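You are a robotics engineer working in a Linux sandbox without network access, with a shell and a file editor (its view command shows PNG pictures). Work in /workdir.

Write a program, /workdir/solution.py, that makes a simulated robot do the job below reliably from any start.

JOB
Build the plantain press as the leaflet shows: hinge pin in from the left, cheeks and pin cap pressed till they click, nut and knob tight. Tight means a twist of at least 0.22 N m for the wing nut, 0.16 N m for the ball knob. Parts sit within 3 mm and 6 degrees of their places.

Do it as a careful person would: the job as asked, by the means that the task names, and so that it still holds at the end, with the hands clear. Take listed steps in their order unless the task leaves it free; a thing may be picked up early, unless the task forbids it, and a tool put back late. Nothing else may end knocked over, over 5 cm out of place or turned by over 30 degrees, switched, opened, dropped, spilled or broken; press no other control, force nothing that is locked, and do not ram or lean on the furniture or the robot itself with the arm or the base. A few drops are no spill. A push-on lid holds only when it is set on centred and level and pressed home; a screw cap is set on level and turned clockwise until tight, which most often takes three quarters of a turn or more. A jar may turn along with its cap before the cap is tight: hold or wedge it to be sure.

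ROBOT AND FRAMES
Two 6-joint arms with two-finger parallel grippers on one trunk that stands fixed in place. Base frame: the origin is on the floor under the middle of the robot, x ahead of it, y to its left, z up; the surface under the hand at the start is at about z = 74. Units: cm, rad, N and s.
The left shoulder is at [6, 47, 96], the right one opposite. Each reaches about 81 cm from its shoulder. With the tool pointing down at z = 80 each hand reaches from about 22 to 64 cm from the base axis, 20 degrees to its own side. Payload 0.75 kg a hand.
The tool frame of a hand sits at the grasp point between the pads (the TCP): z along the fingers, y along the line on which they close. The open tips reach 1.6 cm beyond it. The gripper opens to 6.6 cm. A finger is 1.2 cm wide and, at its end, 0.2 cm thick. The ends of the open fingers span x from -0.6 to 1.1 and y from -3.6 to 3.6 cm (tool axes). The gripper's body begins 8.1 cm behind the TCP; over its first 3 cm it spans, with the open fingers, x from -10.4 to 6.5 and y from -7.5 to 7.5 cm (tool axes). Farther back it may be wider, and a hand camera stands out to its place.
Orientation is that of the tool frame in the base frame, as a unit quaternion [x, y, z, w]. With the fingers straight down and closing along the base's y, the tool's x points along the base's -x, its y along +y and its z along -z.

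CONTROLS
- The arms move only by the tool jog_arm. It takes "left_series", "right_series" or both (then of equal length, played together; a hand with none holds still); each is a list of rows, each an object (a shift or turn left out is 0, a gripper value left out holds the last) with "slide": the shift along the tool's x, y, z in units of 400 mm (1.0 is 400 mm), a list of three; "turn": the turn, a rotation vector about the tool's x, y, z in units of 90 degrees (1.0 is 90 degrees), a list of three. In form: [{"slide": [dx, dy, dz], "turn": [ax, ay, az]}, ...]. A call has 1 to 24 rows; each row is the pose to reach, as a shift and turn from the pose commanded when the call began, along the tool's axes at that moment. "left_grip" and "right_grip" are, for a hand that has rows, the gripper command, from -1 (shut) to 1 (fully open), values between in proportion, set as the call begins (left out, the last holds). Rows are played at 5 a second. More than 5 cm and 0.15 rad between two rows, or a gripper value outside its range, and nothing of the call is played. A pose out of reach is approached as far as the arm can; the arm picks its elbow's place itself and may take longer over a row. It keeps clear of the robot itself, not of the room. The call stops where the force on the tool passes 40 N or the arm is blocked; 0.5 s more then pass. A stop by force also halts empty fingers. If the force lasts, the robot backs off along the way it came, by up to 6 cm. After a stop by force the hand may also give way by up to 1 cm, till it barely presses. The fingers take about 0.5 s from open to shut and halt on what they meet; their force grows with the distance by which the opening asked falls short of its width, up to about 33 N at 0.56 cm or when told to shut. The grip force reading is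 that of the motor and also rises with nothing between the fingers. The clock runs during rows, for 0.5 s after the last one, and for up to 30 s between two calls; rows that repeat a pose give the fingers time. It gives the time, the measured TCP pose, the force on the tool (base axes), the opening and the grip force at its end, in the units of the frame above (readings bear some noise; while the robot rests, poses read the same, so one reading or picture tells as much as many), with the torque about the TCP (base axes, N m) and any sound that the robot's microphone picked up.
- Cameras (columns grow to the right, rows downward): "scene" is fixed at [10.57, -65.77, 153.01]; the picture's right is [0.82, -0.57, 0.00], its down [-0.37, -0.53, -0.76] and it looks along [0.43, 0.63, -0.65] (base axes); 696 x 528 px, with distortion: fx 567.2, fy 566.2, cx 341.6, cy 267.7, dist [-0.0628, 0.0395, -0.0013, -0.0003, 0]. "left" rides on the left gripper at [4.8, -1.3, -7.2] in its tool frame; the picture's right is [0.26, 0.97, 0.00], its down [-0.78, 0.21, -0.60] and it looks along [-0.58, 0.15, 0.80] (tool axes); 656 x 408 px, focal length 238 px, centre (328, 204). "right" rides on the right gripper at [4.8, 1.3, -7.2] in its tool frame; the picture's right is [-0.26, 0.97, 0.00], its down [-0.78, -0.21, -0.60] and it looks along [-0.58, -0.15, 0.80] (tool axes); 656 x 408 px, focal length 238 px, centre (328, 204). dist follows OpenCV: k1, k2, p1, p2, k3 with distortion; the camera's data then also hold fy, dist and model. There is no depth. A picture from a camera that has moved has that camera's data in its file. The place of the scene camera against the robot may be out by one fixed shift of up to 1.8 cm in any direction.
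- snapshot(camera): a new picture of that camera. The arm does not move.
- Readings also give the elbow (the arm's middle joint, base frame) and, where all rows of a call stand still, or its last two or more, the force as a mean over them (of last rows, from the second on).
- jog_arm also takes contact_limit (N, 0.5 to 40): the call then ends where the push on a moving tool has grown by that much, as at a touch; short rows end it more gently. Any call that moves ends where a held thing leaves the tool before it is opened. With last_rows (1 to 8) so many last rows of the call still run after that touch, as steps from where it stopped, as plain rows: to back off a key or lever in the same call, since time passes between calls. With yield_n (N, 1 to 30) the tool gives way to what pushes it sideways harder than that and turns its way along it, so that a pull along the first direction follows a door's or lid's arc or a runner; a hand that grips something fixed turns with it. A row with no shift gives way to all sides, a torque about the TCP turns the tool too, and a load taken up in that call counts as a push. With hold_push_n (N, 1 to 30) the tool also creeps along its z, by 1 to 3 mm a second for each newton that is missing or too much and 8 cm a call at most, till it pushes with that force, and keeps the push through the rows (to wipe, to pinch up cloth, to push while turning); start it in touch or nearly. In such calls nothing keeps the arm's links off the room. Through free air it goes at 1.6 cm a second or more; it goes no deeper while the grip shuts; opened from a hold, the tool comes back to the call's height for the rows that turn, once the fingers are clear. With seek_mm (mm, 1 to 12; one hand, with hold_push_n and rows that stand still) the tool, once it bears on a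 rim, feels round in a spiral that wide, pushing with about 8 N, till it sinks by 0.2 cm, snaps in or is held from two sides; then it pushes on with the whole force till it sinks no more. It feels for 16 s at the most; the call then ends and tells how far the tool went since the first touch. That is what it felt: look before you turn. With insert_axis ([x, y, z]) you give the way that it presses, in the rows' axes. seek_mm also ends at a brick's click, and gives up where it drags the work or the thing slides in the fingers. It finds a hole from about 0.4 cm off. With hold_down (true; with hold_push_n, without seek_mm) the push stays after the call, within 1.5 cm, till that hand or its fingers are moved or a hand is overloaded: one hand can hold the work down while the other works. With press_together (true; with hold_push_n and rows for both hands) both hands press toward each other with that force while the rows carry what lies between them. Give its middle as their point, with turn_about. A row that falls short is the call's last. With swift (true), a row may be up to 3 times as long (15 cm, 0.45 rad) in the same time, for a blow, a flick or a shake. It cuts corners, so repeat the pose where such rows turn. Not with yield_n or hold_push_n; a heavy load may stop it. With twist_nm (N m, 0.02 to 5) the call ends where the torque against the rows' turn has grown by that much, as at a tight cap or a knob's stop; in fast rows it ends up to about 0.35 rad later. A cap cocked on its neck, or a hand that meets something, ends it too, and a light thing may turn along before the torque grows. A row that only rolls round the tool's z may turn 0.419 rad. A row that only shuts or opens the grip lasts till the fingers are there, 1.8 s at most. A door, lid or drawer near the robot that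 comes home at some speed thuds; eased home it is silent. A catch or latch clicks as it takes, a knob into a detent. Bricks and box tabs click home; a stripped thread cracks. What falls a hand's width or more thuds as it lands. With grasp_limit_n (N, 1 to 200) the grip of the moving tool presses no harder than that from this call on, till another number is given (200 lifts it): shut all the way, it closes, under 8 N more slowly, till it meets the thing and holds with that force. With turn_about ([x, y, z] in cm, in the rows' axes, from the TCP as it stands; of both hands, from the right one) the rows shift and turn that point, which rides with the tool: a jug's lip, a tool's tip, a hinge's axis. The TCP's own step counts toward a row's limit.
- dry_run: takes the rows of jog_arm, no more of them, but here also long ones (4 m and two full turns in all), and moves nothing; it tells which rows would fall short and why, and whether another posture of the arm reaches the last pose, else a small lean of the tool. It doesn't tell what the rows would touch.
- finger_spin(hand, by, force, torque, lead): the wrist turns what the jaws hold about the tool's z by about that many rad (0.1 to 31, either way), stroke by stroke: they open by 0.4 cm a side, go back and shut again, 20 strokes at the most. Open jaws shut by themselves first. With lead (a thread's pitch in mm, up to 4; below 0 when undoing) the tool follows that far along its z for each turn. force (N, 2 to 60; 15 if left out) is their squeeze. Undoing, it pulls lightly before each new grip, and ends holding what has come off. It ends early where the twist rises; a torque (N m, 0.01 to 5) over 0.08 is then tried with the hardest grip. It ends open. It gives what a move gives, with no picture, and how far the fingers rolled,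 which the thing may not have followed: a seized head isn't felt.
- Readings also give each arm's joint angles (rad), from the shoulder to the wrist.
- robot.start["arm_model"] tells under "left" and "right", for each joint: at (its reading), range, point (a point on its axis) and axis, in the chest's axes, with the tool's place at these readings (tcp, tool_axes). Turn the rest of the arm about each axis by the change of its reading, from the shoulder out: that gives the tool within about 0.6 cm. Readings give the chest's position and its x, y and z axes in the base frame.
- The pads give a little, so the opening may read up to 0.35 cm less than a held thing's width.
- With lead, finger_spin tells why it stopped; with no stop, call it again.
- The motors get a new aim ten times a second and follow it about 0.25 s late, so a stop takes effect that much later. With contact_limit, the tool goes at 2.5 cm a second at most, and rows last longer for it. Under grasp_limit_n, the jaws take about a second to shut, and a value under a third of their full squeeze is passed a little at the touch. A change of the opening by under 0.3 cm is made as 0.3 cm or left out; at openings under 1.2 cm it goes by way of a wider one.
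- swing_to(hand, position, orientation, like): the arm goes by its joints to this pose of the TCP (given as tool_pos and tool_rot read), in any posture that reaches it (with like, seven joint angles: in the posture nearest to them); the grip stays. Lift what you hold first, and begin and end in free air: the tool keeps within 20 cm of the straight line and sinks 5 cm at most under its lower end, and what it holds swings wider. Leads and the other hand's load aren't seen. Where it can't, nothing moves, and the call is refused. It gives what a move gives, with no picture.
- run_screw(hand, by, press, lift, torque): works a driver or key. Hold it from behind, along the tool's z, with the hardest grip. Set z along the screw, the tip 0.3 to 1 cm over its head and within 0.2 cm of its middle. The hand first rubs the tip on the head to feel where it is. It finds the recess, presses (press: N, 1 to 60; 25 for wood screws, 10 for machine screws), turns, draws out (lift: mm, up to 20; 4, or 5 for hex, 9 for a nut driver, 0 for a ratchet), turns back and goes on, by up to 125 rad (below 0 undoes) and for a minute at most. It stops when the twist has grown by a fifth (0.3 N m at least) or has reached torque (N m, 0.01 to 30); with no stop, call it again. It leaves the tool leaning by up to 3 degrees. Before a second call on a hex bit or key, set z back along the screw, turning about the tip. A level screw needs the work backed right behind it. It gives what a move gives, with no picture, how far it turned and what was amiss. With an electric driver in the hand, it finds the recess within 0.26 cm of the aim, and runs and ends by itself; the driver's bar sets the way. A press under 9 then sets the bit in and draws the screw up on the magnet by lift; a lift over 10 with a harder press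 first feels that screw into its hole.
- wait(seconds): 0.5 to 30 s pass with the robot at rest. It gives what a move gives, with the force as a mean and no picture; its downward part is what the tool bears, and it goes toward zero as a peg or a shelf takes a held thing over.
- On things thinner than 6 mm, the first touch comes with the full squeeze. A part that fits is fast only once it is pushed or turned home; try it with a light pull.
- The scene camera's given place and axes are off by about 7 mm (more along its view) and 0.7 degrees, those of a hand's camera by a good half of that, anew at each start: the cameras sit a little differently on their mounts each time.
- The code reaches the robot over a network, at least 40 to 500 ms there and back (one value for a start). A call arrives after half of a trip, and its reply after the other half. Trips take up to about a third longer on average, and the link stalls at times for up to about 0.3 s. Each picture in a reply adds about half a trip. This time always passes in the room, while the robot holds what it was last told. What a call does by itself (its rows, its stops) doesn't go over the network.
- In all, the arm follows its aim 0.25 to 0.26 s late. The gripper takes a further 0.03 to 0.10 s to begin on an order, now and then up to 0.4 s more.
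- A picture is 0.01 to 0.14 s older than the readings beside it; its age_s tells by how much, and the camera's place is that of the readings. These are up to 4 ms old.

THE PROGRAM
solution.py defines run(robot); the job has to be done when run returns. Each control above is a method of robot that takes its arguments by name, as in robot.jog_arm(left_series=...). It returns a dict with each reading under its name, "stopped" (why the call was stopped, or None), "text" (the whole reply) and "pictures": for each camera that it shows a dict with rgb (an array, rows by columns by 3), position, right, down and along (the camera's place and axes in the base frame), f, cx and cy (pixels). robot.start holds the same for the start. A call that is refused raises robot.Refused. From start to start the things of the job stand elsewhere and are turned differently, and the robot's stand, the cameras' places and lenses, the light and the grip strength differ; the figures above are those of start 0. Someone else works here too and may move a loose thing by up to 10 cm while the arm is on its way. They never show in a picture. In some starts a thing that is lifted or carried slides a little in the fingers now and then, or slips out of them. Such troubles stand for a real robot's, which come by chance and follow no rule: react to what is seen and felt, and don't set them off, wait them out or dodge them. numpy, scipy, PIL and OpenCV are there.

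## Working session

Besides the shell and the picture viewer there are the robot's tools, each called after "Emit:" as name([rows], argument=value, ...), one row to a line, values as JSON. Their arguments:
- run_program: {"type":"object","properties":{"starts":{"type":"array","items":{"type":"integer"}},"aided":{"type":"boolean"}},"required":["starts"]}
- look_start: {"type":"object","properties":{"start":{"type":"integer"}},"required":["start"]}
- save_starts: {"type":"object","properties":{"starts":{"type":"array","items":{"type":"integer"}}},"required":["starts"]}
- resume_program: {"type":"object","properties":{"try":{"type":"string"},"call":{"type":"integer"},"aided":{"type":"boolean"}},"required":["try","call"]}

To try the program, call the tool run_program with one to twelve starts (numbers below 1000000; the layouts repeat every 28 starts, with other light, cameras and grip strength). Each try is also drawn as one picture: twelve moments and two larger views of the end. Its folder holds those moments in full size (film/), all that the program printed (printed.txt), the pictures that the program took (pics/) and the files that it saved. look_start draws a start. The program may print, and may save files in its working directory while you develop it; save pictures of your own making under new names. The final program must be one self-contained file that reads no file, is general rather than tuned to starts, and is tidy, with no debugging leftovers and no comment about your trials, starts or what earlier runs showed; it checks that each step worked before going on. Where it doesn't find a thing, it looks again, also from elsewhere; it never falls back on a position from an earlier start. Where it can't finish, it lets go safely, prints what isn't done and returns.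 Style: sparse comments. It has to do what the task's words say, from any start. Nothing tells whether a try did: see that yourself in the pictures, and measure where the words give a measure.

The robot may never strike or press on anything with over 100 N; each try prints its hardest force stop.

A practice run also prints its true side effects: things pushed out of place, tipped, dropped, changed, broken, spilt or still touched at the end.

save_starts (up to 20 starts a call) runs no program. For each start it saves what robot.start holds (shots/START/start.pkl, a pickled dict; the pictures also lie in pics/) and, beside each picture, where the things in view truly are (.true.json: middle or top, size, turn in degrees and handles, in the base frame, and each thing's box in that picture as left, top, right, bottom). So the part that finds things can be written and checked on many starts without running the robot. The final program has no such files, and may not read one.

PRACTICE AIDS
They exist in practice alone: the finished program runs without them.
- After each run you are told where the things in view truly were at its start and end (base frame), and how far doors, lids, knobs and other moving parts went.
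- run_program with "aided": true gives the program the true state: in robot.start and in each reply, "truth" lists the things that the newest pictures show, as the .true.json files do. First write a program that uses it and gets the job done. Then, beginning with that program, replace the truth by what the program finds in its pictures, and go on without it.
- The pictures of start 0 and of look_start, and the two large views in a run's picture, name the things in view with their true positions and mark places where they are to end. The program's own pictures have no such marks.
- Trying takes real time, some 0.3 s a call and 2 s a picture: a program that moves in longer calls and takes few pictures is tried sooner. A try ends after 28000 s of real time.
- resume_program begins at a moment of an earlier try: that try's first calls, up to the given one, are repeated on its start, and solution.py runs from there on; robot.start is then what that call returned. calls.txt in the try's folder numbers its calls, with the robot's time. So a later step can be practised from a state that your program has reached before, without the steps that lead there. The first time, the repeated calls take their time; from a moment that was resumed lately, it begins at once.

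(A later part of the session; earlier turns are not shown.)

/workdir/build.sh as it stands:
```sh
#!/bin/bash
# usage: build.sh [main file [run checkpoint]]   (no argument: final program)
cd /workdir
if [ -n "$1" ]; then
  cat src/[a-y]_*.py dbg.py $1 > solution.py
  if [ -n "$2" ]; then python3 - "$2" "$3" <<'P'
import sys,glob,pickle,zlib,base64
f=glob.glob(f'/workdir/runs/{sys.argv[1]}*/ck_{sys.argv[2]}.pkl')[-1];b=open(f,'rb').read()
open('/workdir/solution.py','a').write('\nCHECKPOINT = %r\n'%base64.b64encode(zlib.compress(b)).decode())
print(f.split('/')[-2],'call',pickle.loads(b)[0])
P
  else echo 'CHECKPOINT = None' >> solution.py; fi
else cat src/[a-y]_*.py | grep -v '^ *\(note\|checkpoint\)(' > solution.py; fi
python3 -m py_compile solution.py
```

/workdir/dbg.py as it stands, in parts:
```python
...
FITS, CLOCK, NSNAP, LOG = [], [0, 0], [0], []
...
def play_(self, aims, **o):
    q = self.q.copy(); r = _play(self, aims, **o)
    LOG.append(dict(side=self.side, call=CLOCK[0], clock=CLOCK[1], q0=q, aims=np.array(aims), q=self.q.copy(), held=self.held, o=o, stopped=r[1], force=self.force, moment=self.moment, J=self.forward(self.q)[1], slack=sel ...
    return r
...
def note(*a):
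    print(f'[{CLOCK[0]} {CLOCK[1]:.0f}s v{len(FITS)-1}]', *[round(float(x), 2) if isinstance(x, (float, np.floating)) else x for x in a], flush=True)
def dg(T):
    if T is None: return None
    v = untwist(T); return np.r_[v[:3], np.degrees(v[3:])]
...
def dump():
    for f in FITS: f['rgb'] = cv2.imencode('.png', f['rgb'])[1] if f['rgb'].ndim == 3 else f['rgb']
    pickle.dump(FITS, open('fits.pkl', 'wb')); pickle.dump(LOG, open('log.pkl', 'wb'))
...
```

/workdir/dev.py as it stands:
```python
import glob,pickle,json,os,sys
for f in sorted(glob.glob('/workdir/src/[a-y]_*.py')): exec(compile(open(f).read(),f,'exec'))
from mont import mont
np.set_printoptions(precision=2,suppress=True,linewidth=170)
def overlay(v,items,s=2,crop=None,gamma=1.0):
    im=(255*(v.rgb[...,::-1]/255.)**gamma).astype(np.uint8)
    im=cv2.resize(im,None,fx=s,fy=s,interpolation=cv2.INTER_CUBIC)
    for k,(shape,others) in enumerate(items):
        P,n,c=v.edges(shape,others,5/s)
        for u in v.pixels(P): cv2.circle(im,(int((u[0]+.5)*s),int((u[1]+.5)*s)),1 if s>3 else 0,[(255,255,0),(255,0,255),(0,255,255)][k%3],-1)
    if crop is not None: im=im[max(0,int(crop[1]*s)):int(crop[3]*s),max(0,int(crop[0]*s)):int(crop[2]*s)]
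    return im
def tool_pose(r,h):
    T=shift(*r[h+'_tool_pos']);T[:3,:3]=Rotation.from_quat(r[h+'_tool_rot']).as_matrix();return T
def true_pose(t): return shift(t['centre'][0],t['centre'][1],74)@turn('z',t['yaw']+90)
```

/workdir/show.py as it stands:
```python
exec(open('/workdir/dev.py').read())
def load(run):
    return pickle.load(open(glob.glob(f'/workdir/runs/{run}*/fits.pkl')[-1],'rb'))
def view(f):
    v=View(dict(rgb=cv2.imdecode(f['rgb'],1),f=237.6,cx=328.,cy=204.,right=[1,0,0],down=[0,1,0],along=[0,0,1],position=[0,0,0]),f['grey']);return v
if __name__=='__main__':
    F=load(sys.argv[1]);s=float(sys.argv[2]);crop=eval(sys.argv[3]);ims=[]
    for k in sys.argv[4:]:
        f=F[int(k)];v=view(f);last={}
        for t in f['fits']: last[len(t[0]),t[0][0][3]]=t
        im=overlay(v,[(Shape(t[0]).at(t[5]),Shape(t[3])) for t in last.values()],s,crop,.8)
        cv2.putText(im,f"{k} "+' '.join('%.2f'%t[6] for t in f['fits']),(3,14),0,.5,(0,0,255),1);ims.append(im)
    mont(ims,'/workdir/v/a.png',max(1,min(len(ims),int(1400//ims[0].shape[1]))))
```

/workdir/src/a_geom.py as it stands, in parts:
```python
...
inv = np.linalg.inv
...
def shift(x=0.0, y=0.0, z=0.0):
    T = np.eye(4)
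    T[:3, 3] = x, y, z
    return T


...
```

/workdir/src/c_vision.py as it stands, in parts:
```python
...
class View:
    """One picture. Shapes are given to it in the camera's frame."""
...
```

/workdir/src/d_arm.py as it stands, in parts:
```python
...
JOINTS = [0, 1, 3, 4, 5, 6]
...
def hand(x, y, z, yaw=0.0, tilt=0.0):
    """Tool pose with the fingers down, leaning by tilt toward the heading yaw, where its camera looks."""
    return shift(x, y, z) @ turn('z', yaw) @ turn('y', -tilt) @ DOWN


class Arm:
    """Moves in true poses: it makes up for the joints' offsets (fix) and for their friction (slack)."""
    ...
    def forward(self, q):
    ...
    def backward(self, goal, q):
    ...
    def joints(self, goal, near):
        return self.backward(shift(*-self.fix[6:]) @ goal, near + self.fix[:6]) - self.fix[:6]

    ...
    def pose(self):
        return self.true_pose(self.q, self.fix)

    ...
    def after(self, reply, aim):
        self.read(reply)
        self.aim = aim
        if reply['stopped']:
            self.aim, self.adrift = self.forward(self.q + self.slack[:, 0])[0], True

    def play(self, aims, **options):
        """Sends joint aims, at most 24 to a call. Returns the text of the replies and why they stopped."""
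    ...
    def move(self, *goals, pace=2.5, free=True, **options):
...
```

Emit:
run_program(starts=[0])

```text
start 0: the program ran to its end; ended at 141 s after 86 calls; force stops 0; side effects: press cheek1 is still touched; picture: runs/014_start0/film.png
truly, at the start (base frame, cm): press base middle [58.1, 11.1, 75.2], turned -87.0 degrees; lever stop middle [44.3, 41.8, 77.7], turned -89.0 degrees; cup mould middle [60.1, 30.2, 76.6], turned -89.0 degrees; punch middle [45.6, 29.9, 78.8], turned -89.0 degrees; press lever middle [48.5, -17.2, 78.1], turned -92.0 degrees; hinge pin middle [51.8, 38.9, 76.8], turned 1.0 degrees; thick washer middle [41.1, -8.4, 76.3], turned -92.0 degrees; hinge cheek middle [59.8, 44.7, 79.4], turned -89.0 degrees; hinge cheek middle [59.9, 38.7, 79.4], turned -89.0 degrees; pin cap middle [41.3, -1.9, 76.2], turned -2.0 degrees; wing nut middle [49.3, -3.7, 76.3], turned -92.0 degrees; ball knob middle [56.7, -5.4, 77.7], turned -92.0 degrees; press board middle [52.5, 36.0, 75.4], turned -89.0 degrees; lever board middle [49.1, -9.7, 75.4], turned -92.0 degrees
truly, at the end (base frame, cm): press base middle [32.1, 10.6, 75.2], turned -86.0 degrees; lever stop middle [44.3, 41.8, 77.7], turned -89.0 degrees; cup mould middle [60.1, 30.2, 76.6], turned -89.0 degrees; punch middle [45.6, 29.9, 78.8], turned -89.0 degrees; press lever middle [48.5, -17.2, 78.1], turned -92.0 degrees; hinge pin middle [51.8, 38.9, 76.8], turned 1.0 degrees; thick washer middle [41.1, -8.4, 76.3], turned -92.0 degrees; hinge cheek middle [59.8, 44.7, 79.4], turned -89.0 degrees; hinge cheek middle [40.7, 8.6, 79.1], turned -86.0 degrees; pin cap middle [41.3, -1.9, 76.2], turned -2.0 degrees; wing nut middle [49.3, -3.7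, 76.3], turned -92.0 degrees; ball knob middle [56.7, -5.4, 77.7], turned -92.0 degrees; lever board middle [49.1, -9.7, 75.4], turned -92.0 degrees; press board middle [52.4, 36.0, 75.4], turned -89.0 degrees
hing outside); the commanded pose is now the measured one']
[44 70s v18] [39.36 10.91  2.99] [-4.  -1.2  0. ] [-0.97 -0.36  1.38] [-0.6  1.5  0.4]
[45 73s v18] ROBOT jog_arm ['stopped in row 8 (left hand): the arm was blocked (hand on something outside); the commanded pose is now the measured one']
[46 73s v19] [37.7  10.76  3.16] [-4.  -1.2  0. ] [-0.86 -0.28  1.37] [-0.3  0.3 -0.7]
[47 76s v19] ROBOT jog_arm ['stopped in row 8 (left hand): the arm was blocked (hand on something outside); the commanded pose is now the measured one']
[48 76s v20] [36.26 10.61  3.18] [-2.89 -1.16  0.  ] [-0.91 -0.28  1.4 ] [-0.5  0.  -0.6]
[49 79s v20] ROBOT jog_arm ['stopped in row 8 (left hand): the arm was blocked (hand on something outside); the commanded pose is now the measured one']
[50 79s v21] [35.16 10.43  3.23] [-1.78 -0.71  0.  ] [-0.97 -0.42  1.38] [ 1.4 -0.7  0. ]
[52 82s v22] [33.88 10.43  3.24] [-0.49 -0.2   0.  ] [-1.07 -0.67  1.3 ] [21.   2.9  1.7]
[54 86s v23] [32.83 10.21 74.07 -0.13  0.55  2.99]
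[54 86s v23] checkpoint drag
[54 86s v23] grip right cheek (8, 0, np.float64(0.017781950341002155), np.float64(0.5142756815931808)) [  0.19   0.     7.43   0.   172.     0.  ]
[58 95s v24] find right cheek 0.96 [ 0.02 -0.01 -0.02 -0.01  0.04  0.51]
[60 98s v25] find right cheek 0.85 [ 0.02 -0.02 -0.04 -0.05  0.04  0.48]
[66 108s v26] find right cheek 0.95 [ 0.05  0.01 -0.08  0.03  0.41  0.44]
[66 108s v26] at grip [ 0.42  0.03  0.05 -0.15  0.33 -0.29]
[67 110s v26] width 1.39
[69 114s v27] hold 1.0 1.39 [ 0.03 -0.   -0.01 -0.39 -0.1   0.4 ]
[69 114s v27] checkpoint picked
[72 121s v28] hold 0.96 1.39 [-0.02  0.01  0.02  0.18  0.07 -0.12]
[74 124s v29] hold 1.0 1.39 [-0.01 -0.01  0.01 -0.08  0.01 -0.07]
[75 126s v29] checkpoint brought
[76 126s v30] hold 1.0 1.39 [ 0.    0.    0.   -0.   -0.   -0.03]
[76 126s v30] [ 0.09  0.12  2.02 -0.14 -0.04  0.27]
[80 133s v30] [-0.01  0.08  1.77  0.22 -0.04  0.06]
[81 136s v30] 1.1 [-0.04  0.04  1.06 -0.01  0.08  0.05] [-0.2  0.1 -0.8]
[82 136s v31] hold 1.0 1.39 [ 0.01  0.   -0.01 -0.04 -0.02 -0.15]
[82 136s v31] [ 0.01  0.04  1.06 -0.    0.02 -0.05]
[83 138s v31] 0.6 [-0.02  0.06  0.54  0.23 -0.09 -0.14] [ 1.   1.2 -0.1]
[84 138s v32] hold 1.0 1.39 [ 0.01 -0.01  0.01 -0.08 -0.22  0.02]
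[84 138s v32] [-0.03  0.03  0.54  0.15 -0.28 -0.11]
[85 140s v32] 0 [ 0.02 -0.    0.19  0.03 -0.06 -0.  ] [-4.9  2.9  1.1]
[86 140s v33] hold 1.0 1.39 [ 0.02  0.   -0.   -0.01 -0.08 -0.1 ]
[86 140s v33] [ 0.02  0.04  0.16  0.04 -0.12 -0.1 ]
```

```bash
cd /workdir; head -34 runs/014_start0/printed.txt | cut -c1-150; python3 show.py 014 1.4 '(100,0,560,330)' 26 27 30 33
```

```text
[8 13s v2] lever board [47.85 -9.66 74.01 -0.02 -0.03  0.46]
[8 13s v2] base [54.78 12.55 73.8  -0.17  0.15  7.74]
[19 30s v6] press board [52.69 36.25 74.04  0.    0.03  3.72]
[19 30s v6] base [58.67 11.   73.97 -0.01  0.01  3.94]
[28 46s v10] [58.87 10.85  2.22] [-4.  -0.8  0. ] [ 0.52 -0.    1.81] [-5.2  3.   2.4]
[29 50s v10] ROBOT jog_arm ['stopped in row 8 (left hand): the arm was blocked (hand on something outside); the commanded pose is now the measured one
[30 50s v11] [56.05 10.72  2.25] [-4.  -0.4  0. ] [-0.79 -0.43  1.32] [ 7.8 -5.  -1.1]
[32 52s v12] [52.3  11.54  2.57] [-4.  -1.2  0. ] [-1.02 -0.16  1.23] [25.  -1.2 -0.6]
[33 55s v12] ROBOT jog_arm ['stopped in row 8 (left hand): the arm was blocked (hand on something outside); the commanded pose is now the measured one
[34 55s v13] [48.92 10.83  1.75] [-4.  -0.8  0. ] [-0.88 -0.39  1.56] [-7.2  5.1  1.8]
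[35 58s v13] ROBOT jog_arm ['stopped in row 8 (left hand): the arm was blocked (hand on something outside); the commanded pose is now the measured one
[36 58s v14] [46.48 11.05  2.29] [-4.  -1.2  0. ] [-0.9  -0.25  1.33] [-3.5  2.6 -0.4]
[37 61s v14] ROBOT jog_arm ['stopped in row 8 (left hand): the arm was blocked (hand on something outside); the commanded pose is now the measured one
[38 61s v15] [44.55 10.97  2.88] [-4.  -1.2  0. ] [-0.92 -0.28  1.28] [-2.3  1.  -0.2]
[39 64s v15] ROBOT jog_arm ['stopped in row 8 (left hand): the arm was blocked (hand on something outside); the commanded pose is now the measured one
[40 64s v16] [42.77 10.97  2.97] [-4.  -1.2  0. ] [-0.93 -0.32  1.37] [-1.4  0.4 -0.2]
[41 67s v16] ROBOT jog_arm ['stopped in row 8 (left hand): the arm was blocked (hand on something outside); the commanded pose is now the measured one
[42 67s v17] [41.01 10.94  3.03] [-4.  -1.2  0. ] [-0.94 -0.32  1.45] [-4.   2.8  0.9]
[43 70s v17] ROBOT jog_arm ['stopped in row 8 (left hand): the arm was blocked (hand on something outside); the commanded pose is now the measured one
[44 70s v18] [39.36 10.91  2.99] [-4.  -1.2  0. ] [-0.97 -0.36  1.38] [-0.6  1.5  0.4]
[45 73s v18] ROBOT jog_arm ['stopped in row 8 (left hand): the arm was blocked (hand on something outside); the commanded pose is now the measured one
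[46 73s v19] [37.7  10.76  3.16] [-4.  -1.2  0. ] [-0.86 -0.28  1.37] [-0.3  0.3 -0.7]
[47 76s v19] ROBOT jog_arm ['stopped in row 8 (left hand): the arm was blocked (hand on something outside); the commanded pose is now the measured one
[48 76s v20] [36.26 10.61  3.18] [-2.89 -1.16  0.  ] [-0.91 -0.28  1.4 ] [-0.5  0.  -0.6]
[49 79s v20] ROBOT jog_arm ['stopped in row 8 (left hand): the arm was blocked (hand on something outside); the commanded pose is now the measured one
[50 79s v21] [35.16 10.43  3.23] [-1.78 -0.71  0.  ] [-0.97 -0.42  1.38] [ 1.4 -0.7  0. ]
[52 82s v22] [33.88 10.43  3.24] [-0.49 -0.2   0.  ] [-1.07 -0.67  1.3 ] [21.   2.9  1.7]
[54 86s v23] [32.83 10.21 74.07 -0.13  0.55  2.99]
[54 86s v23] checkpoint drag
[54 86s v23] grip right cheek (8, 0, np.float64(0.017781950341002155), np.float64(0.5142756815931808)) [  0.19   0.     7.43   0.   172.     0.  ]
[58 95s v24] find right cheek 0.96 [ 0.02 -0.01 -0.02 -0.01  0.04  0.51]
[60 98s v25] find right cheek 0.85 [ 0.02 -0.02 -0.04 -0.05  0.04  0.48]
[66 108s v26] find right cheek 0.95 [ 0.05  0.01 -0.08  0.03  0.41  0.44]
[66 108s v26] at grip [ 0.42  0.03  0.05 -0.15  0.33 -0.29]
```

View /workdir/v/a.png

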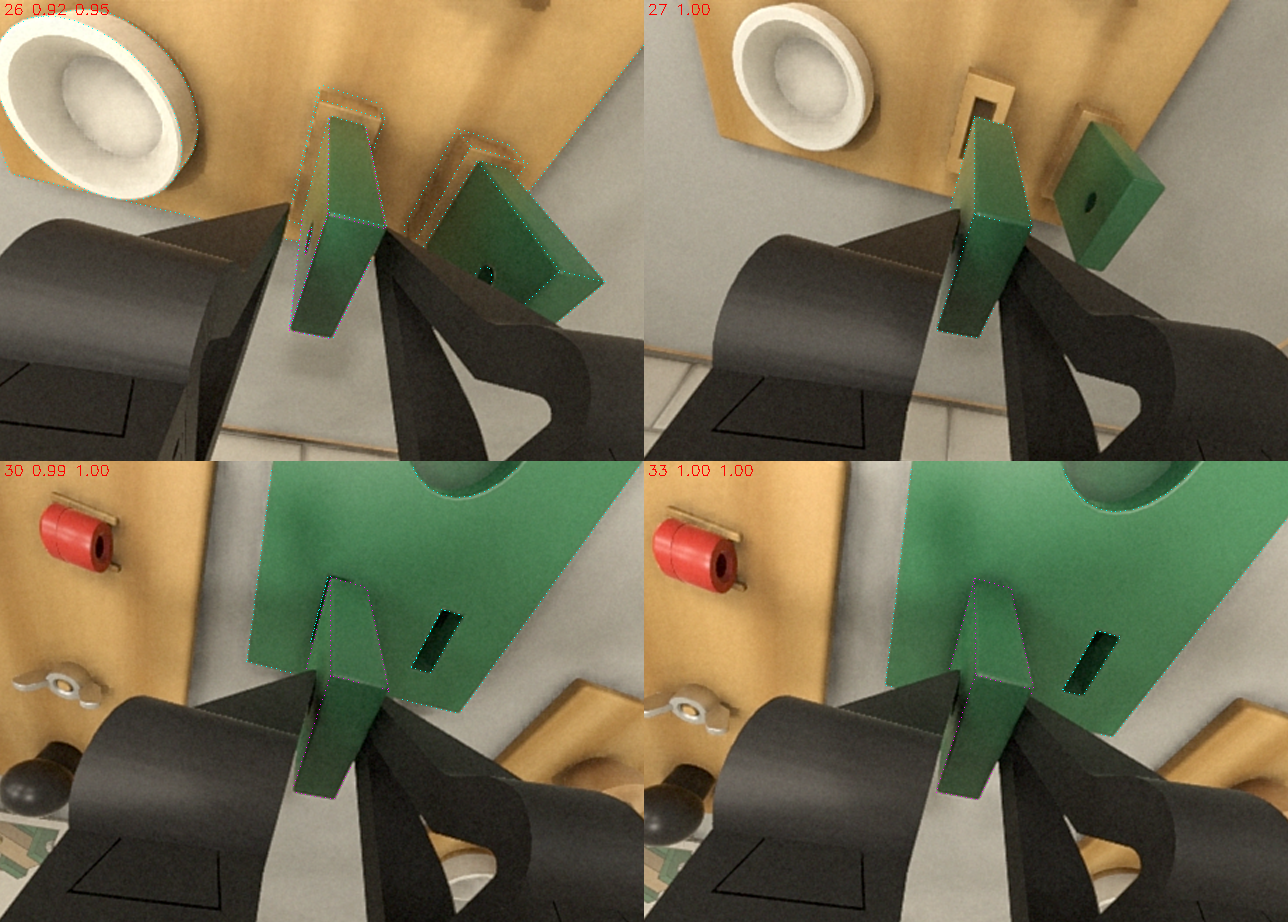

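```bash
cd /workdir; cat > m3.py <<'EOF'
def main(robot):
    arm=Arm(robot,'left');rng=np.random.default_rng(0);out=[]
    for g,n in ((hand(42,9,88,0,8),70),(hand(58,38,88,0,15),40)):
        arm.move(g);arm.move(shift(1,1,1)@g);arm.move(g);note('slack',arm.slack.T*1000)
        q=arm.joints(g,arm.q);T=arm.forward(q)[0]
        E=[]
        for s in (1,-1):
            arm.play(np.array([q+s*.015,q+s*.03,q+s*.03,q+s*.015,q,q,q,q]));E.append((q-arm.q)*1000)
        note('before swing',np.mean(E,0),(E[1]-E[0])/2)
        r=robot.swing_to(hand='left',position=T[:3,3].tolist(),orientation=Rotation.from_matrix(T[:3,:3]).as_quat().tolist());arm.after(r,T)
        E=[]
        for s in (1,-1):
            arm.play(np.array([q+s*.015,q+s*.03,q+s*.03,q+s*.015,q,q,q,q]));E.append((q-arm.q)*1000)
        note('after swing',np.mean(E,0),(E[1]-E[0])/2)
        a=q.copy();data=[]
        for k in range(n):
            if k%3!=2:
                big=rng.random(6)<.5
                a=np.where(big,q+rng.uniform(-.03,.03,6),a+rng.uniform(-.008,.008,6))
            m=int(rng.choice([1,2,4]));t0=CLOCK[1]
            arm.play(np.array([a]*m));data.append((t0,CLOCK[1],m,a.copy(),arm.q.copy()))
        out.append(data)
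    pickle.dump(out,open('sysid.pkl','wb'))
EOF
./build.sh m3.py
```

```text
(no output)
```

Emit:
run_program(starts=[0])

```text
start 0: the program ran to its end; ended at 180 s after 126 calls; force stops 0; side effects: none; picture: runs/015_start0/film.png
truly, at the start (base frame, cm): press base middle [58.1, 11.1, 75.2], turned -87.0 degrees; lever stop middle [44.3, 41.8, 77.7], turned -89.0 degrees; cup mould middle [60.1, 30.2, 76.6], turned -89.0 degrees; punch middle [45.6, 29.9, 78.8], turned -89.0 degrees; press lever middle [48.5, -17.2, 78.1], turned -92.0 degrees; hinge pin middle [51.8, 38.9, 76.8], turned 1.0 degrees; thick washer middle [41.1, -8.4, 76.3], turned -92.0 degrees; hinge cheek middle [59.8, 44.7, 79.4], turned -89.0 degrees; hinge cheek middle [59.9, 38.7, 79.4], turned -89.0 degrees; pin cap middle [41.3, -1.9, 76.2], turned -2.0 degrees; wing nut middle [49.3, -3.7, 76.3], turned -92.0 degrees; ball knob middle [56.7, -5.4, 77.7], turned -92.0 degrees; press board middle [52.5, 36.0, 75.4], turned -89.0 degrees; lever board middle [49.1, -9.7, 75.4], turned -92.0 degrees
truly, at the end (base frame, cm): press base middle [58.1, 11.1, 75.2], turned -87.0 degrees; lever stop middle [44.3, 41.8, 77.7], turned -89.0 degrees; cup mould middle [60.1, 30.2, 76.6], turned -89.0 degrees; punch middle [45.6, 29.9, 78.8], turned -89.0 degrees; press lever middle [48.5, -17.2, 78.1], turned -92.0 degrees; hinge pin middle [51.8, 38.9, 76.8], turned 1.0 degrees; thick washer middle [41.1, -8.4, 76.3], turned -92.0 degrees; hinge cheek middle [59.8, 44.7, 79.4], turned -89.0 degrees; hinge cheek middle [59.9, 38.7, 79.4], turned -89.0 degrees; pin cap middle [41.3, -1.9, 76.2], turned -2.0 degrees; wing nut middle [49.3, -3.7, 76.3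], turned -92.0 degrees; ball knob middle [56.7, -5.4, 77.7], turned -92.0 degrees; press board middle [52.5, 36.0, 75.4], turned -89.0 degrees; lever board middle [49.1, -9.7, 75.4], turned -92.0 degrees
[3 7s v-1] slack [[ 0.27 -9.73 -4.04  5.86 -1.8  -0.19]
 [ 3.43 14.87  1.75  0.5   1.61  2.96]]
[5 12s v-1] before swing [-0.25 -7.98  1.47  3.34 -2.68 -0.65] [ 3.72 16.91  0.5   1.15  9.24  4.74]
[8 17s v-1] after swing [ -0.8  -21.05  -8.72  -1.73   0.37  -0.71] [ 2.81 10.82  8.08  2.74  1.07  3.71]
[81 118s v-1] slack [[ -0.32 -19.31 -11.56  -0.77  -0.55  -2.42]
 [  3.58  13.68   4.55   1.16   1.62   3.67]]
[83 123s v-1] before swing [  1.95 -20.33  -8.62   1.2   -1.02   0.67] [ 2.22 12.    5.1   5.05  2.52  1.96]
[86 129s v-1] after swing [  0.16 -22.51 -11.47  -1.93   0.41   2.35] [ 3.24 11.34  7.43  2.59  1.38  2.29]
```

```bash
cd /workdir; cat > k3.py <<'EOF'
import pickle,numpy as np
import matplotlib;matplotlib.use('Agg');import matplotlib.pyplot as plt
D=pickle.load(open('runs/015_start0/sysid.pkl','rb'))[0]
A=np.array([d[3] for d in D]);Q=np.array([d[4] for d in D]);m=A.mean(0)
f,ax=plt.subplots(6,1,figsize=(14,13))
for j in range(6):
    ax[j].plot((A[:,j]-m[j])*1e3,'r.-',drawstyle='steps-pre');ax[j].plot((Q[:,j]-Q[:,j].mean())*1e3,'b.-');ax[j].grid()
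plt.tight_layout();plt.savefig('v/a.png',dpi=90)
EOF
python3 k3.py 2>&1 | tail -1
```

```text
ModuleNotFoundError: No module named 'matplotlib'
```

```bash
cd /workdir; cat > k3.py <<'EOF'
import pickle,numpy as np,cv2,sys
D=pickle.load(open('runs/015_start0/sysid.pkl','rb'))[int(sys.argv[1])]
A=np.array([d[3] for d in D]);Q=np.array([d[4] for d in D]);m=A.mean(0)
im=np.full((6*190,1420,3),255,np.uint8)
for j in range(6):
    y0=j*190+95
    for v in range(-30,31,10): cv2.line(im,(0,y0-int(v*2.6)),(1420,y0-int(v*2.6)),(220,220,220))
    for X,c in (((A[:,j]-m[j])*1e3,(0,0,255)),((Q[:,j]-Q[:,j].mean())*1e3,(255,0,0))):
        p=np.c_[10+20*np.arange(len(X)),y0-2.6*X].astype(np.int32);cv2.polylines(im,[p],False,c,1,cv2.LINE_AA)
        for u in p: cv2.circle(im,tuple(map(int,u)),2,c,-1)
for k,d in enumerate(D): cv2.putText(im,str(d[2]),(6+20*k,10),0,.4,(0,0,0))
cv2.imwrite('v/a.png',im)
EOF
python3 k3.py 0
```

```text
(no output)
```

View /workdir/v/a.png

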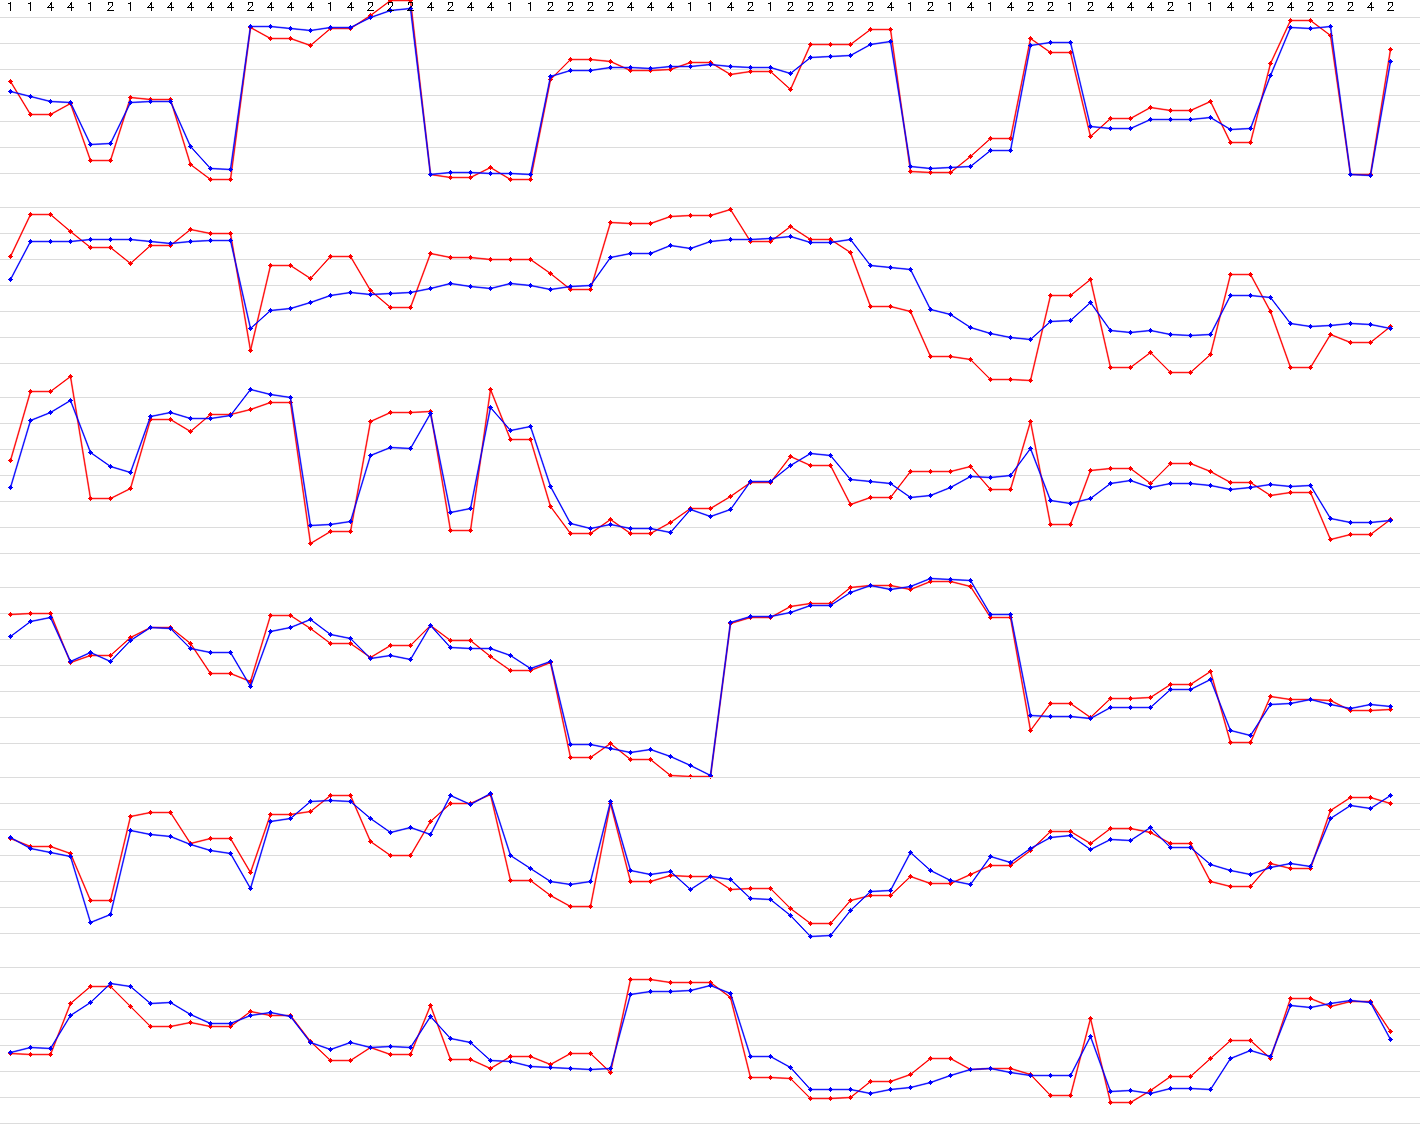

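```bash
cd /workdir; cat > k4.py <<'EOF'
import pickle,numpy as np
from scipy.optimize import least_squares
np.set_printoptions(precision=2,suppress=True,linewidth=170)
for D in pickle.load(open('runs/015_start0/sysid.pkl','rb')):
    A=np.array([d[3] for d in D])*1e3;Q=np.array([d[4] for d in D])*1e3
    E=A-Q;Em=E-E.mean(0);dA=np.diff(A,axis=0)
    print('q',Q.mean(0)/1e3,'mean',E.mean(0))
    for j in range(6):
        for name in ('plain','coupleE','coupleA'):
            def f(p):
                a=A[1:,j]-p[0]
                o=[k for k in range(6) if k!=j]
                if name=='coupleE':a=a+Em[1:][:,o]@p[4:]
                if name=='coupleA':a=a+dA[:,o]@p[4:]
                e=a-Q[:-1,j];m=np.sign(e)*np.maximum(abs(e)-p[1],0)
                return Q[:-1,j]+p[2]*m+p[3]*np.clip(e,-p[1],p[1])-Q[1:,j]
            r=least_squares(f,np.r_[E[:,j].mean(),4,1,0.05,np.zeros(5*(name!='plain'))])
            print(j,name,r.x,'rms %.2f'%r.fun.std())
EOF
python3 k4.py
```

```text
q [ 0.85  0.63  1.29 -0.11  1.16  0.9 ] mean [  0.99 -20.06  -8.13  -1.48  -2.43   0.59]
0 plain [0.45 6.08 1.09 0.08] rms 1.03
0 coupleE [ 0.24  6.56  1.1   0.11  0.03 -0.09  0.12 -0.1  -0.09] rms 0.92
0 coupleA [ 0.43  5.65  1.08  0.03 -0.02  0.    0.01 -0.04  0.01] rms 1.00
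1 plain [-21.61  15.18   1.12   0.04] rms 1.70
1 coupleE [-21.49  13.58   1.01  -0.     0.05   0.14   0.07  -0.52  -0.01] rms 1.29
1 coupleA [-21.58  15.1    1.06   0.02  -0.07  -0.06  -0.12  -0.03   0.  ] rms 1.32
2 plain [-8.44  6.92  0.91  0.08] rms 3.23
2 coupleE [-8.55 10.16  0.96  0.2   0.17  0.09 -0.39  0.87 -0.17] rms 2.02
2 coupleA [-8.35  7.33  0.95  0.04 -0.05  0.05  0.05  0.02 -0.1 ] rms 3.01
3 plain [-1.61  4.83  0.99  0.39] rms 2.23
3 coupleE [-1.61  4.94  1.    0.4   0.03  0.02  0.05  0.12  0.18] rms 2.14
3 coupleA [-1.5   4.02  0.98  0.27 -0.02  0.01  0.03  0.01 -0.01] rms 2.18
4 plain [-2.76  9.12  1.    0.58] rms 4.00
4 coupleE [-3.02  4.35  1.03  0.39  0.41  0.09  0.24 -0.1   0.3 ] rms 3.57
4 coupleA [-3.43  7.51  0.99  0.37 -0.05  0.1   0.03 -0.1  -0.13] rms 3.87
5 plain [1.08 8.12 1.01 0.27] rms 2.31
5 coupleE [ 1.44  5.6   1.01  0.14 -0.13  0.02 -0.03  0.49  0.37] rms 1.83
5 coupleA [ 1.22  8.9   1.07  0.27 -0.06 -0.04  0.   -0.01  0.08] rms 2.14
q [ 0.2   0.54  1.46 -0.07  0.92  0.22] mean [ -2.09 -19.96  -7.51  -0.61  -2.51   0.79]
0 plain [-0.36  8.81  1.3   0.06] rms 1.36
0 coupleE [-1.22  7.37  1.19  0.08 -0.04  0.14  0.42  0.09 -0.05] rms 0.71
0 coupleA [-1.21  8.33  1.29  0.05 -0.07  0.07  0.12  0.02 -0.  ] rms 0.79
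1 plain [-26.47  26.82   2.34   0.08] rms 1.20
1 coupleE [-21.73  18.02   1.45   0.04  -0.04  -0.08  -0.38  -0.56   0.33] rms 0.74
1 coupleA [-21.08  18.15   1.14   0.05  -0.21  -0.14  -0.08  -0.16  -0.11] rms 0.82
2 plain [-8.16  8.98  1.12  0.17] rms 2.34
2 coupleE [-8.94 10.45  1.04  0.13  0.17  0.13  0.14  0.76 -0.06] rms 1.28
2 coupleA [-6.77  8.18  1.02  0.01 -0.06  0.04  0.05 -0.05  0.21] rms 1.58
3 plain [-1.24  3.64  0.91  0.3 ] rms 1.96
3 coupleE [-1.02  5.8   0.95  0.53  0.2   0.    0.04 -0.17  0.23] rms 1.66
3 coupleA [-1.41  3.72  0.95  0.21  0.05 -0.01 -0.02 -0.05  0.04] rms 1.80
4 plain [-2.7   6.31  1.02  0.52] rms 3.41
4 coupleE [-2.97  6.19  1.05  0.49  0.09 -0.09  0.02 -0.36 -0.12] rms 3.15
4 coupleA [-2.25  7.69  1.06  0.48 -0.05 -0.11 -0.07 -0.05 -0.08] rms 2.84
5 plain [-0.35  3.74  0.95 -0.19] rms 3.14
5 coupleE [-3.52 10.57  1.15  0.04 -0.01 -0.49  0.21  0.64  1.1 ] rms 1.71
5 coupleA [-0.17  5.8   0.92 -0.11  0.24 -0.06  0.22  0.05  0.01] rms 1.60
```

```bash
cd /workdir; cat runs/014_start0/pics/$(ls runs/014_start0/pics | grep json | tail -1); python3 -c "
import pickle;d=pickle.load(open('shots/0/start.pkl','rb'));print({k:v for k,v in d.items() if k not in('pictures','text')})" | cut -c1-2500
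sed -i 's/force=self.force, moment/raw={k:v for k,v in self.robot.last.items() if k.startswith(self.side)}, force=self.force, moment/' dbg.py
cat > m3.py <<'EOF'
def main(robot):
    arm=Arm(robot,'left');rng=np.random.default_rng(0);out=[]
    for g,n in ((hand(42,9,88,0,8),60),(hand(58,38,88,0,15),30)):
        arm.move(g)
        q=arm.joints(g,arm.q);T=arm.forward(q)[0]
        r=robot.swing_to(hand='left',position=T[:3,3].tolist(),orientation=Rotation.from_matrix(T[:3,:3]).as_quat().tolist());arm.after(r,T)
        a=q.copy();data=[]
        for k in range(n):
            if k%3!=2:
                big=rng.random(6)<.5
                a=np.where(big,q+rng.uniform(-.03,.03,6),a+rng.uniform(-.008,.008,6))
            m=3;t0=CLOCK[1]
            b=arm.backward(arm.aim,arm.q)
            arm.play(np.array([b+(a-b)*s for s in (.3,.7,1,1)]));data.append((t0,CLOCK[1],m,a.copy(),arm.q.copy(),np.array(robot.last['left_joint angles']),robot.last['left_tool_pos'],robot.last['left_tool_rot']))
            if k<6:
                v=View(robot.snapshot(camera='left')['pictures']['left'],None);note(dg(inv(arm.forward(arm.q)[0])@v.pose@inv(arm.mount))*10,(data[-1][5][JOINTS]-arm.q)*1000)
        out.append(data)
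    pickle.dump(out,open('sysid.pkl','wb'))
EOF
./build.sh m3.py
```

```text
{"position": [35.56, 7.02, 88.92], "right": [-0.3659, 0.9305, 0.0149], "down": [0.6766, 0.2549, 0.6909], "along": [0.6391, 0.2629, -0.7229], "f": 237.6, "cx": 328.0, "cy": 204.0, "age_s": 0.117}{'stopped': None, 'clock': 0.0, 'left_tool_pos': [39.01, 25.44, 100.48], 'left_tool_rot': [0.001, 1.0, 0.006, -0.009], 'left_ft_force': [0.5, 0.3, 0.0], 'left_moment': [0.01, 0.02, 0.0], 'left_width': 6.6, 'left_grip_force': 0.1, 'left_joint angles': [0.578, 0.143, 0.0, 1.574, 0.0, 1.445, 0.576], 'left_elbow': [14.49, 41.41, 124.79], 'right_tool_pos': [27.79, -7.83, 104.22], 'right_tool_rot': [-0.003, 1.0, -0.01, -0.005], 'right_ft_force': [0.7, -0.7, -0.7], 'right_moment': [0.02, 0.0, -0.03], 'right_width': 6.6, 'right_grip_force': 0.1, 'right_joint angles': [1.063, 0.33, 0.0, 1.183, 0.0, 1.651, 1.058], 'right_elbow': [13.39, -33.6, 122.5], 'chest position': [0.0, -0.01, 96.02], 'chest axes': [[1.0, 0.0, 0.0], [0.0, 1.0, 0.0], [0.0, 0.0, 1.0]], 'arm_model': {'left': {'at': [0.5784, 0.14382, 0.0, 1.57411, -0.00017, 1.44548, 0.57544], 'range': [[-3.05433, 3.05433], [-1.81514, 1.22173], [0.0, 0.0], [0.03491, 3.10669], [-3.05433, 3.05433], [-1.8326, 2.19911], [-3.05433, 3.05433]], 'point': [[6.0, 47.0, -4.8], [6.0, 47.0, 0.0], [6.0, 47.0, 0.0], [14.53, 41.43, 28.84], [31.1, 30.61, 25.91], [39.38, 25.2, 24.44], [39.19, 25.33, 13.97]], 'axis': [[0.0, 0.0, -1.0], [0.5467, 0.8373, 0.0], [0.0, 0.0, 0.0], [0.5467, 0.8373, 0.0], [-0.8283, 0.5408, 0.1466], [0.5468, 0.8373, 0.0001], [0.0181, -0.012, 0.9998]], 'slides': [False, False, False, False, False, False, False], 'tcp': [39.03, 25.44, 4.47], 'tool_axes': [[-0.9998, 0.0021, 0.0174], [0.0023, 0.9999, 0.0119], [-0.0173, 0.012, -0.9998]]}, 'right': {'at': [1.06343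, 0.32917, 0.0, 1.18386, 0.00052, 1.65161, 1.05767], 'range': [[-3.05433, 3.05433], [-1.81514, 1.22173], [0.0, 0.0], [0.03491, 3.10669], [-3.05433, 3.05433], [-1.8326, 2.19911], [-3.05433, 3.05433]], 'point': [[6.0, -47.0, -4.81], [6.0, -47.0, 0.0], [6.0, -47.0, 0.0], [13.45, -33.6, 26.47], [23.15, -16.15, 27.62], [28.0, -7.42, 28.2], [27.88, -7.63, 17.72]], 'axis': [[0.0, 0.0, 1.0], [-0.874, 0.4859, 0.0], [0.0, 0.0, 0.0], [-0.874, 0.4859, 0.0], [0.4851, 0.8726, 0.0577], [-0.874, 0.4859, 0.0005], [-0.0116, -0.0199, -0.9997]], 'slides': [False, False, False, False, False, False, False], 'tcp': [27.78, -7.82, 8.23], 'tool_axes': [[-0.9999, -0.0049, 0.0109], [-0.0051, 0.9998, -0.0199], [-0.0108, -0.0199, -0.9997]]}}}
```

Emit:
run_program(starts=[0])

```text
start 0: the program ran to its end; ended at 159 s after 106 calls; force stops 0; side effects: none; picture: runs/016_start0/film.png
truly, at the start (base frame, cm): press base middle [58.1, 11.1, 75.2], turned -87.0 degrees; lever stop middle [44.3, 41.8, 77.7], turned -89.0 degrees; cup mould middle [60.1, 30.2, 76.6], turned -89.0 degrees; punch middle [45.6, 29.9, 78.8], turned -89.0 degrees; press lever middle [48.5, -17.2, 78.1], turned -92.0 degrees; hinge pin middle [51.8, 38.9, 76.8], turned 1.0 degrees; thick washer middle [41.1, -8.4, 76.3], turned -92.0 degrees; hinge cheek middle [59.8, 44.7, 79.4], turned -89.0 degrees; hinge cheek middle [59.9, 38.7, 79.4], turned -89.0 degrees; pin cap middle [41.3, -1.9, 76.2], turned -2.0 degrees; wing nut middle [49.3, -3.7, 76.3], turned -92.0 degrees; ball knob middle [56.7, -5.4, 77.7], turned -92.0 degrees; press board middle [52.5, 36.0, 75.4], turned -89.0 degrees; lever board middle [49.1, -9.7, 75.4], turned -92.0 degrees
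truly, at the end (base frame, cm): press base middle [58.1, 11.1, 75.2], turned -87.0 degrees; cup mould middle [60.1, 30.2, 76.6], turned -89.0 degrees; punch middle [45.6, 29.9, 78.8], turned -89.0 degrees; press lever middle [48.5, -17.2, 78.1], turned -92.0 degrees; hinge pin middle [51.8, 38.9, 76.8], turned 1.0 degrees; thick washer middle [41.1, -8.4, 76.3], turned -92.0 degrees; hinge cheek middle [59.8, 44.7, 79.4], turned -89.0 degrees; hinge cheek middle [59.9, 38.7, 79.4], turned -89.0 degrees; pin cap middle [41.3, -1.9, 76.2], turned -2.0 degrees; wing nut middle [49.3, -3.7, 76.3], turned -92.0 degrees; ball knob middle [56.7, -5.4, 77.7], turned -92.0 degrees; press board middle [52.5, 36.0, 75.4], turned -89.0 degrees; lever board middle [49.1, -9.7, 75.4], turned -92.0 degrees
[4 6s v-1] [ 0.1   0.05 -0.01 -0.14  0.47  0.58] [-1.52  0.43 -0.12 -0.39  1.15 -0.42]
[6 8s v-1] [ 0.19 -0.25 -0.02 -0.63 -0.01 -0.79] [ 1.64  1.35 -0.59 -2.42  1.86  3.43]
[8 10s v-1] [ 0.11 -0.26 -0.    0.42  0.18 -0.64] [ 0.8  -0.63 -0.31 -1.05 -0.06  2.16]
[10 12s v-1] [-0.01  0.09 -0.04 -0.24 -0.1   0.51] [ 0.23  0.35 -0.06  0.08  1.16 -0.41]
[12 14s v-1] [-0.01 -0.14 -0.14  0.34  0.97 -0.2 ] [-0.39  1.44 -1.97  2.05  2.24 -1.66]
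[14 16s v-1] [-0.   -0.09 -0.27  0.81 -0.57  0.57] [-0.14 -0.75  1.17  0.53 -1.12 -1.66]
[72 110s v-1] [ 0.11 -0.18 -0.15 -0.18  0.43 -0.32] [ 0.23  0.1  -0.06 -1.06  0.14  0.62]
[74 112s v-1] [ 0.25  0.03 -0.04 -0.22 -0.17 -0.26] [ 0.02 -1.3   0.73 -0.38 -2.1   0.38]
[76 114s v-1] [ 0.24 -0.05  0.04 -0.31  0.5  -0.32] [ 0.33 -1.01  0.38 -0.37 -0.02  0.58]
[78 116s v-1] [-0.16 -0.01 -0.41 -0.12  0.47  0.56] [-0.43 -1.13 -1.95  1.3   1.22 -0.45]
[80 118s v-1] [ 0.41 -0.15 -0.32 -0.15  0.18 -0.39] [ 0.85 -1.94  1.09 -0.37 -1.37  1.72]
[82 120s v-1] [ 0.38 -0.19 -0.25 -0.03  0.91 -0.09] [ 0.27 -0.48 -0.35  0.4   0.49  0.68]
```

```bash
cd /workdir; cat > k4.py <<'EOF'
import pickle,numpy as np
from scipy.optimize import least_squares
np.set_printoptions(precision=2,suppress=True,linewidth=170)
for D in pickle.load(open('runs/016_start0/sysid.pkl','rb')):
  A=np.array([d[3] for d in D])*1e3
  for src,Q in (('pose',np.array([d[4] for d in D])*1e3),('raw',np.array([d[5][[0,1,3,4,5,6]] for d in D])*1e3)):
    E=A-Q;Em=E-E.mean(0);dA=np.diff(A,axis=0);R=[]
    print(src,'same aim:',np.diff(Q,axis=0)[1::3].std(0))
    for j in range(6):
            def f(p):
                q=Q[0,j];o=[]
                for a in A[1:,j]-p[0]:
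                    e=a-q;q+=np.sign(e)*max(abs(e)-p[1],0)+p[2]*np.clip(e,-p[1],p[1]);o.append(q)
                return np.array(o)-Q[1:,j]
            r=least_squares(f,np.r_[E[:,j].mean(),4,0.05]);R.append(r.fun)
            print(j,r.x,'rms %.2f'%r.fun.std(),end=' | ')
    print();print(np.corrcoef(R)[[1,2,4]][:,[1,2,4]])
D=pickle.load(open('runs/016_start0/sysid.pkl','rb'))[0]
for d in D[:24]:print((d[3]-D[0][3]-[0,-21,-8,0,0,0]*np.array(1e-3))*1e3,(d[5][[0,1,3,4,5,6]]-D[0][3])*1e3)
EOF
python3 k4.py
```

```text
pose same aim: [0.5  0.84 1.4  1.16 1.31 1.2 ]
0 [-0.95  5.33 -0.  ] rms 1.41 | 1 [-21.54  14.08   0.07] rms 1.49 | 2 [-11.94  12.59   0.31] rms 3.27 | 3 [0.03 5.81 0.55] rms 2.44 | 4 [ 0.76  1.14 -0.1 ] rms 3.59 | 5 [-1.07  8.44  0.38] rms 2.90 | 
[[ 1.   -0.6   0.42]
 [-0.6   1.   -0.77]
 [ 0.42 -0.77  1.  ]]
raw same aim: [0.3  0.87 0.97 0.44 0.51 0.  ]
0 [-0.96  5.14 -0.02] rms 1.30 | 1 [-21.52  14.18   0.08] rms 1.60 | 2 [-11.02  10.01   0.21] rms 3.16 | 3 [-0.21  1.66 -0.1 ] rms 2.22 | 4 [ 0.06  0.56 -0.72] rms 3.48 | 5 [-1.01  8.06  0.33] rms 2.77 | 
[[ 1.   -0.52  0.39]
 [-0.52  1.   -0.71]
 [ 0.39 -0.71  1.  ]]
pose same aim: [0.31 0.48 1.19 0.82 1.1  1.41]
0 [-0.73  5.82  0.03] rms 1.82 | 1 [-19.13  15.45   0.07] rms 1.05 | 2 [-9.42 15.6   0.22] rms 1.47 | 3 [0.93 2.21 0.  ] rms 3.21 | 4 [-1.13  0.64 -0.01] rms 2.81 | 5 [-0.39 13.23  0.56] rms 2.84 | 
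[[ 1.   -0.43  0.64]
 [-0.43  1.   -0.54]
 [ 0.64 -0.54  1.  ]]
raw same aim: [0.  0.6 0.9 0.6 0.  0.6]
0 [-1.29  5.83  0.03] rms 1.92 | 1 [-18.89  15.22   0.07] rms 0.72 | 2 [-9.15 14.14  0.21] rms 1.08 | 3 [ 0.42 18.75  0.84] rms 2.64 | 4 [-1.6   0.34 -0.63] rms 2.71 | 5 [0.14 9.82 0.41] rms 3.20 | 
[[ 1.   -0.34  0.47]
 [-0.34  1.   -0.36]
 [ 0.47 -0.36  1.  ]]
[ 0. 21.  8.  0.  0.  0.] [-4.87 11.11  2.08 -1.15  2.27  1.1 ]
[ 1.2   0.25 35.22  2.75  0.41 -3.04] [-2.87 11.11 30.08  1.85  0.27 -0.9 ]
[ 1.2   0.25 35.22  2.75  0.41 -3.04] [-2.87  9.11 30.08  1.85  0.27 -0.9 ]
[-0.06  5.57 39.81 -2.69  6.43  6.73] [-2.87  9.11 40.08 -1.15  0.27 -0.9 ]
[-11.45 -10.86 -19.17  -9.   -17.89   9.66] [ -4.87   6.11 -11.92  -8.15 -11.73   4.1 ]
[-11.45 -10.86 -19.17  -9.   -17.89   9.66] [ -5.87   4.11 -11.92  -8.15 -13.73   4.1 ]
[ 21.22  -7.11  20.85 -26.26 -24.05  13.32] [ 15.13   0.11  11.08 -25.15 -22.73  11.1 ]
[ 26.05  -0.33  28.78 -25.64 -24.97  20.22] [ 20.13   0.11  21.08 -24.15 -22.73  15.1 ]
[ 26.05  -0.33  28.78 -25.64 -24.97  20.22] [ 20.13   0.11  21.08 -24.15 -22.73  15.1 ]
[  9.76  -1.45  36.24 -52.14 -28.82 -26.66] [ 18.13   0.11  30.08 -50.15 -27.73 -16.9 ]
[ 17.1   10.86  -7.31 -31.33 -23.25 -32.33] [ 18.13   2.11  -1.92 -34.15 -18.73 -25.9 ]
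[ 17.1   10.86  -7.31 -31.33 -23.25 -32.33] [ 18.13   2.11  -2.92 -34.15 -18.73 -25.9 ]
[-35.12   4.89 -19.9  -38.38 -19.38 -33.46] [-28.87   4.11  -8.92 -41.15 -22.73 -32.9 ]
[ 17.16   9.89 -17.21   3.59 -16.85 -29.49] [ 13.13   2.11  -8.92   1.85 -18.73 -30.9 ]
[ 17.16   9.89 -17.21   3.59 -16.85 -29.49] [ 13.13   2.11  -9.92   1.85 -18.73 -30.9 ]
[ 17.53  31.85   9.07   4.73 -24.75   0.9 ] [ 13.13  21.11   4.08   3.85 -20.73  -2.9 ]
[ 12.37  30.05  33.13 -51.77 -31.35  13.98] [ 15.13  21.11  30.08 -52.15 -32.73  11.1 ]
[ 12.37  30.05  33.13 -51.77 -31.35  13.98] [ 15.13  21.11  30.08 -52.15 -32.73  11.1 ]
[ 15.15 -18.55  36.5  -52.4  -31.23 -20.85] [ 13.13  -4.89  33.08 -52.15 -27.73 -11.9 ]
[-24.74 -11.93  23.44 -47.04  13.   -23.64] [-21.87  -4.89  30.08 -43.15  10.27 -25.9 ]
[-24.74 -11.93  23.44 -47.04  13.   -23.64] [-21.87  -4.89  30.08 -43.15  10.27 -25.9 ]
[-26.94 -13.25  23.33 -36.77  11.51 -17.14] [-21.87  -4.89  30.08 -38.15  10.27 -19.9 ]
[-20.32 -13.63  34.16 -33.54   8.22 -12.86] [-21.87  -6.89  30.08 -38.15  12.27 -11.9 ]
[-20.32 -13.63  34.16 -33.54   8.22 -12.86] [-21.87  -6.89  30.08 -38.15  12.27 -11.9 ]
```

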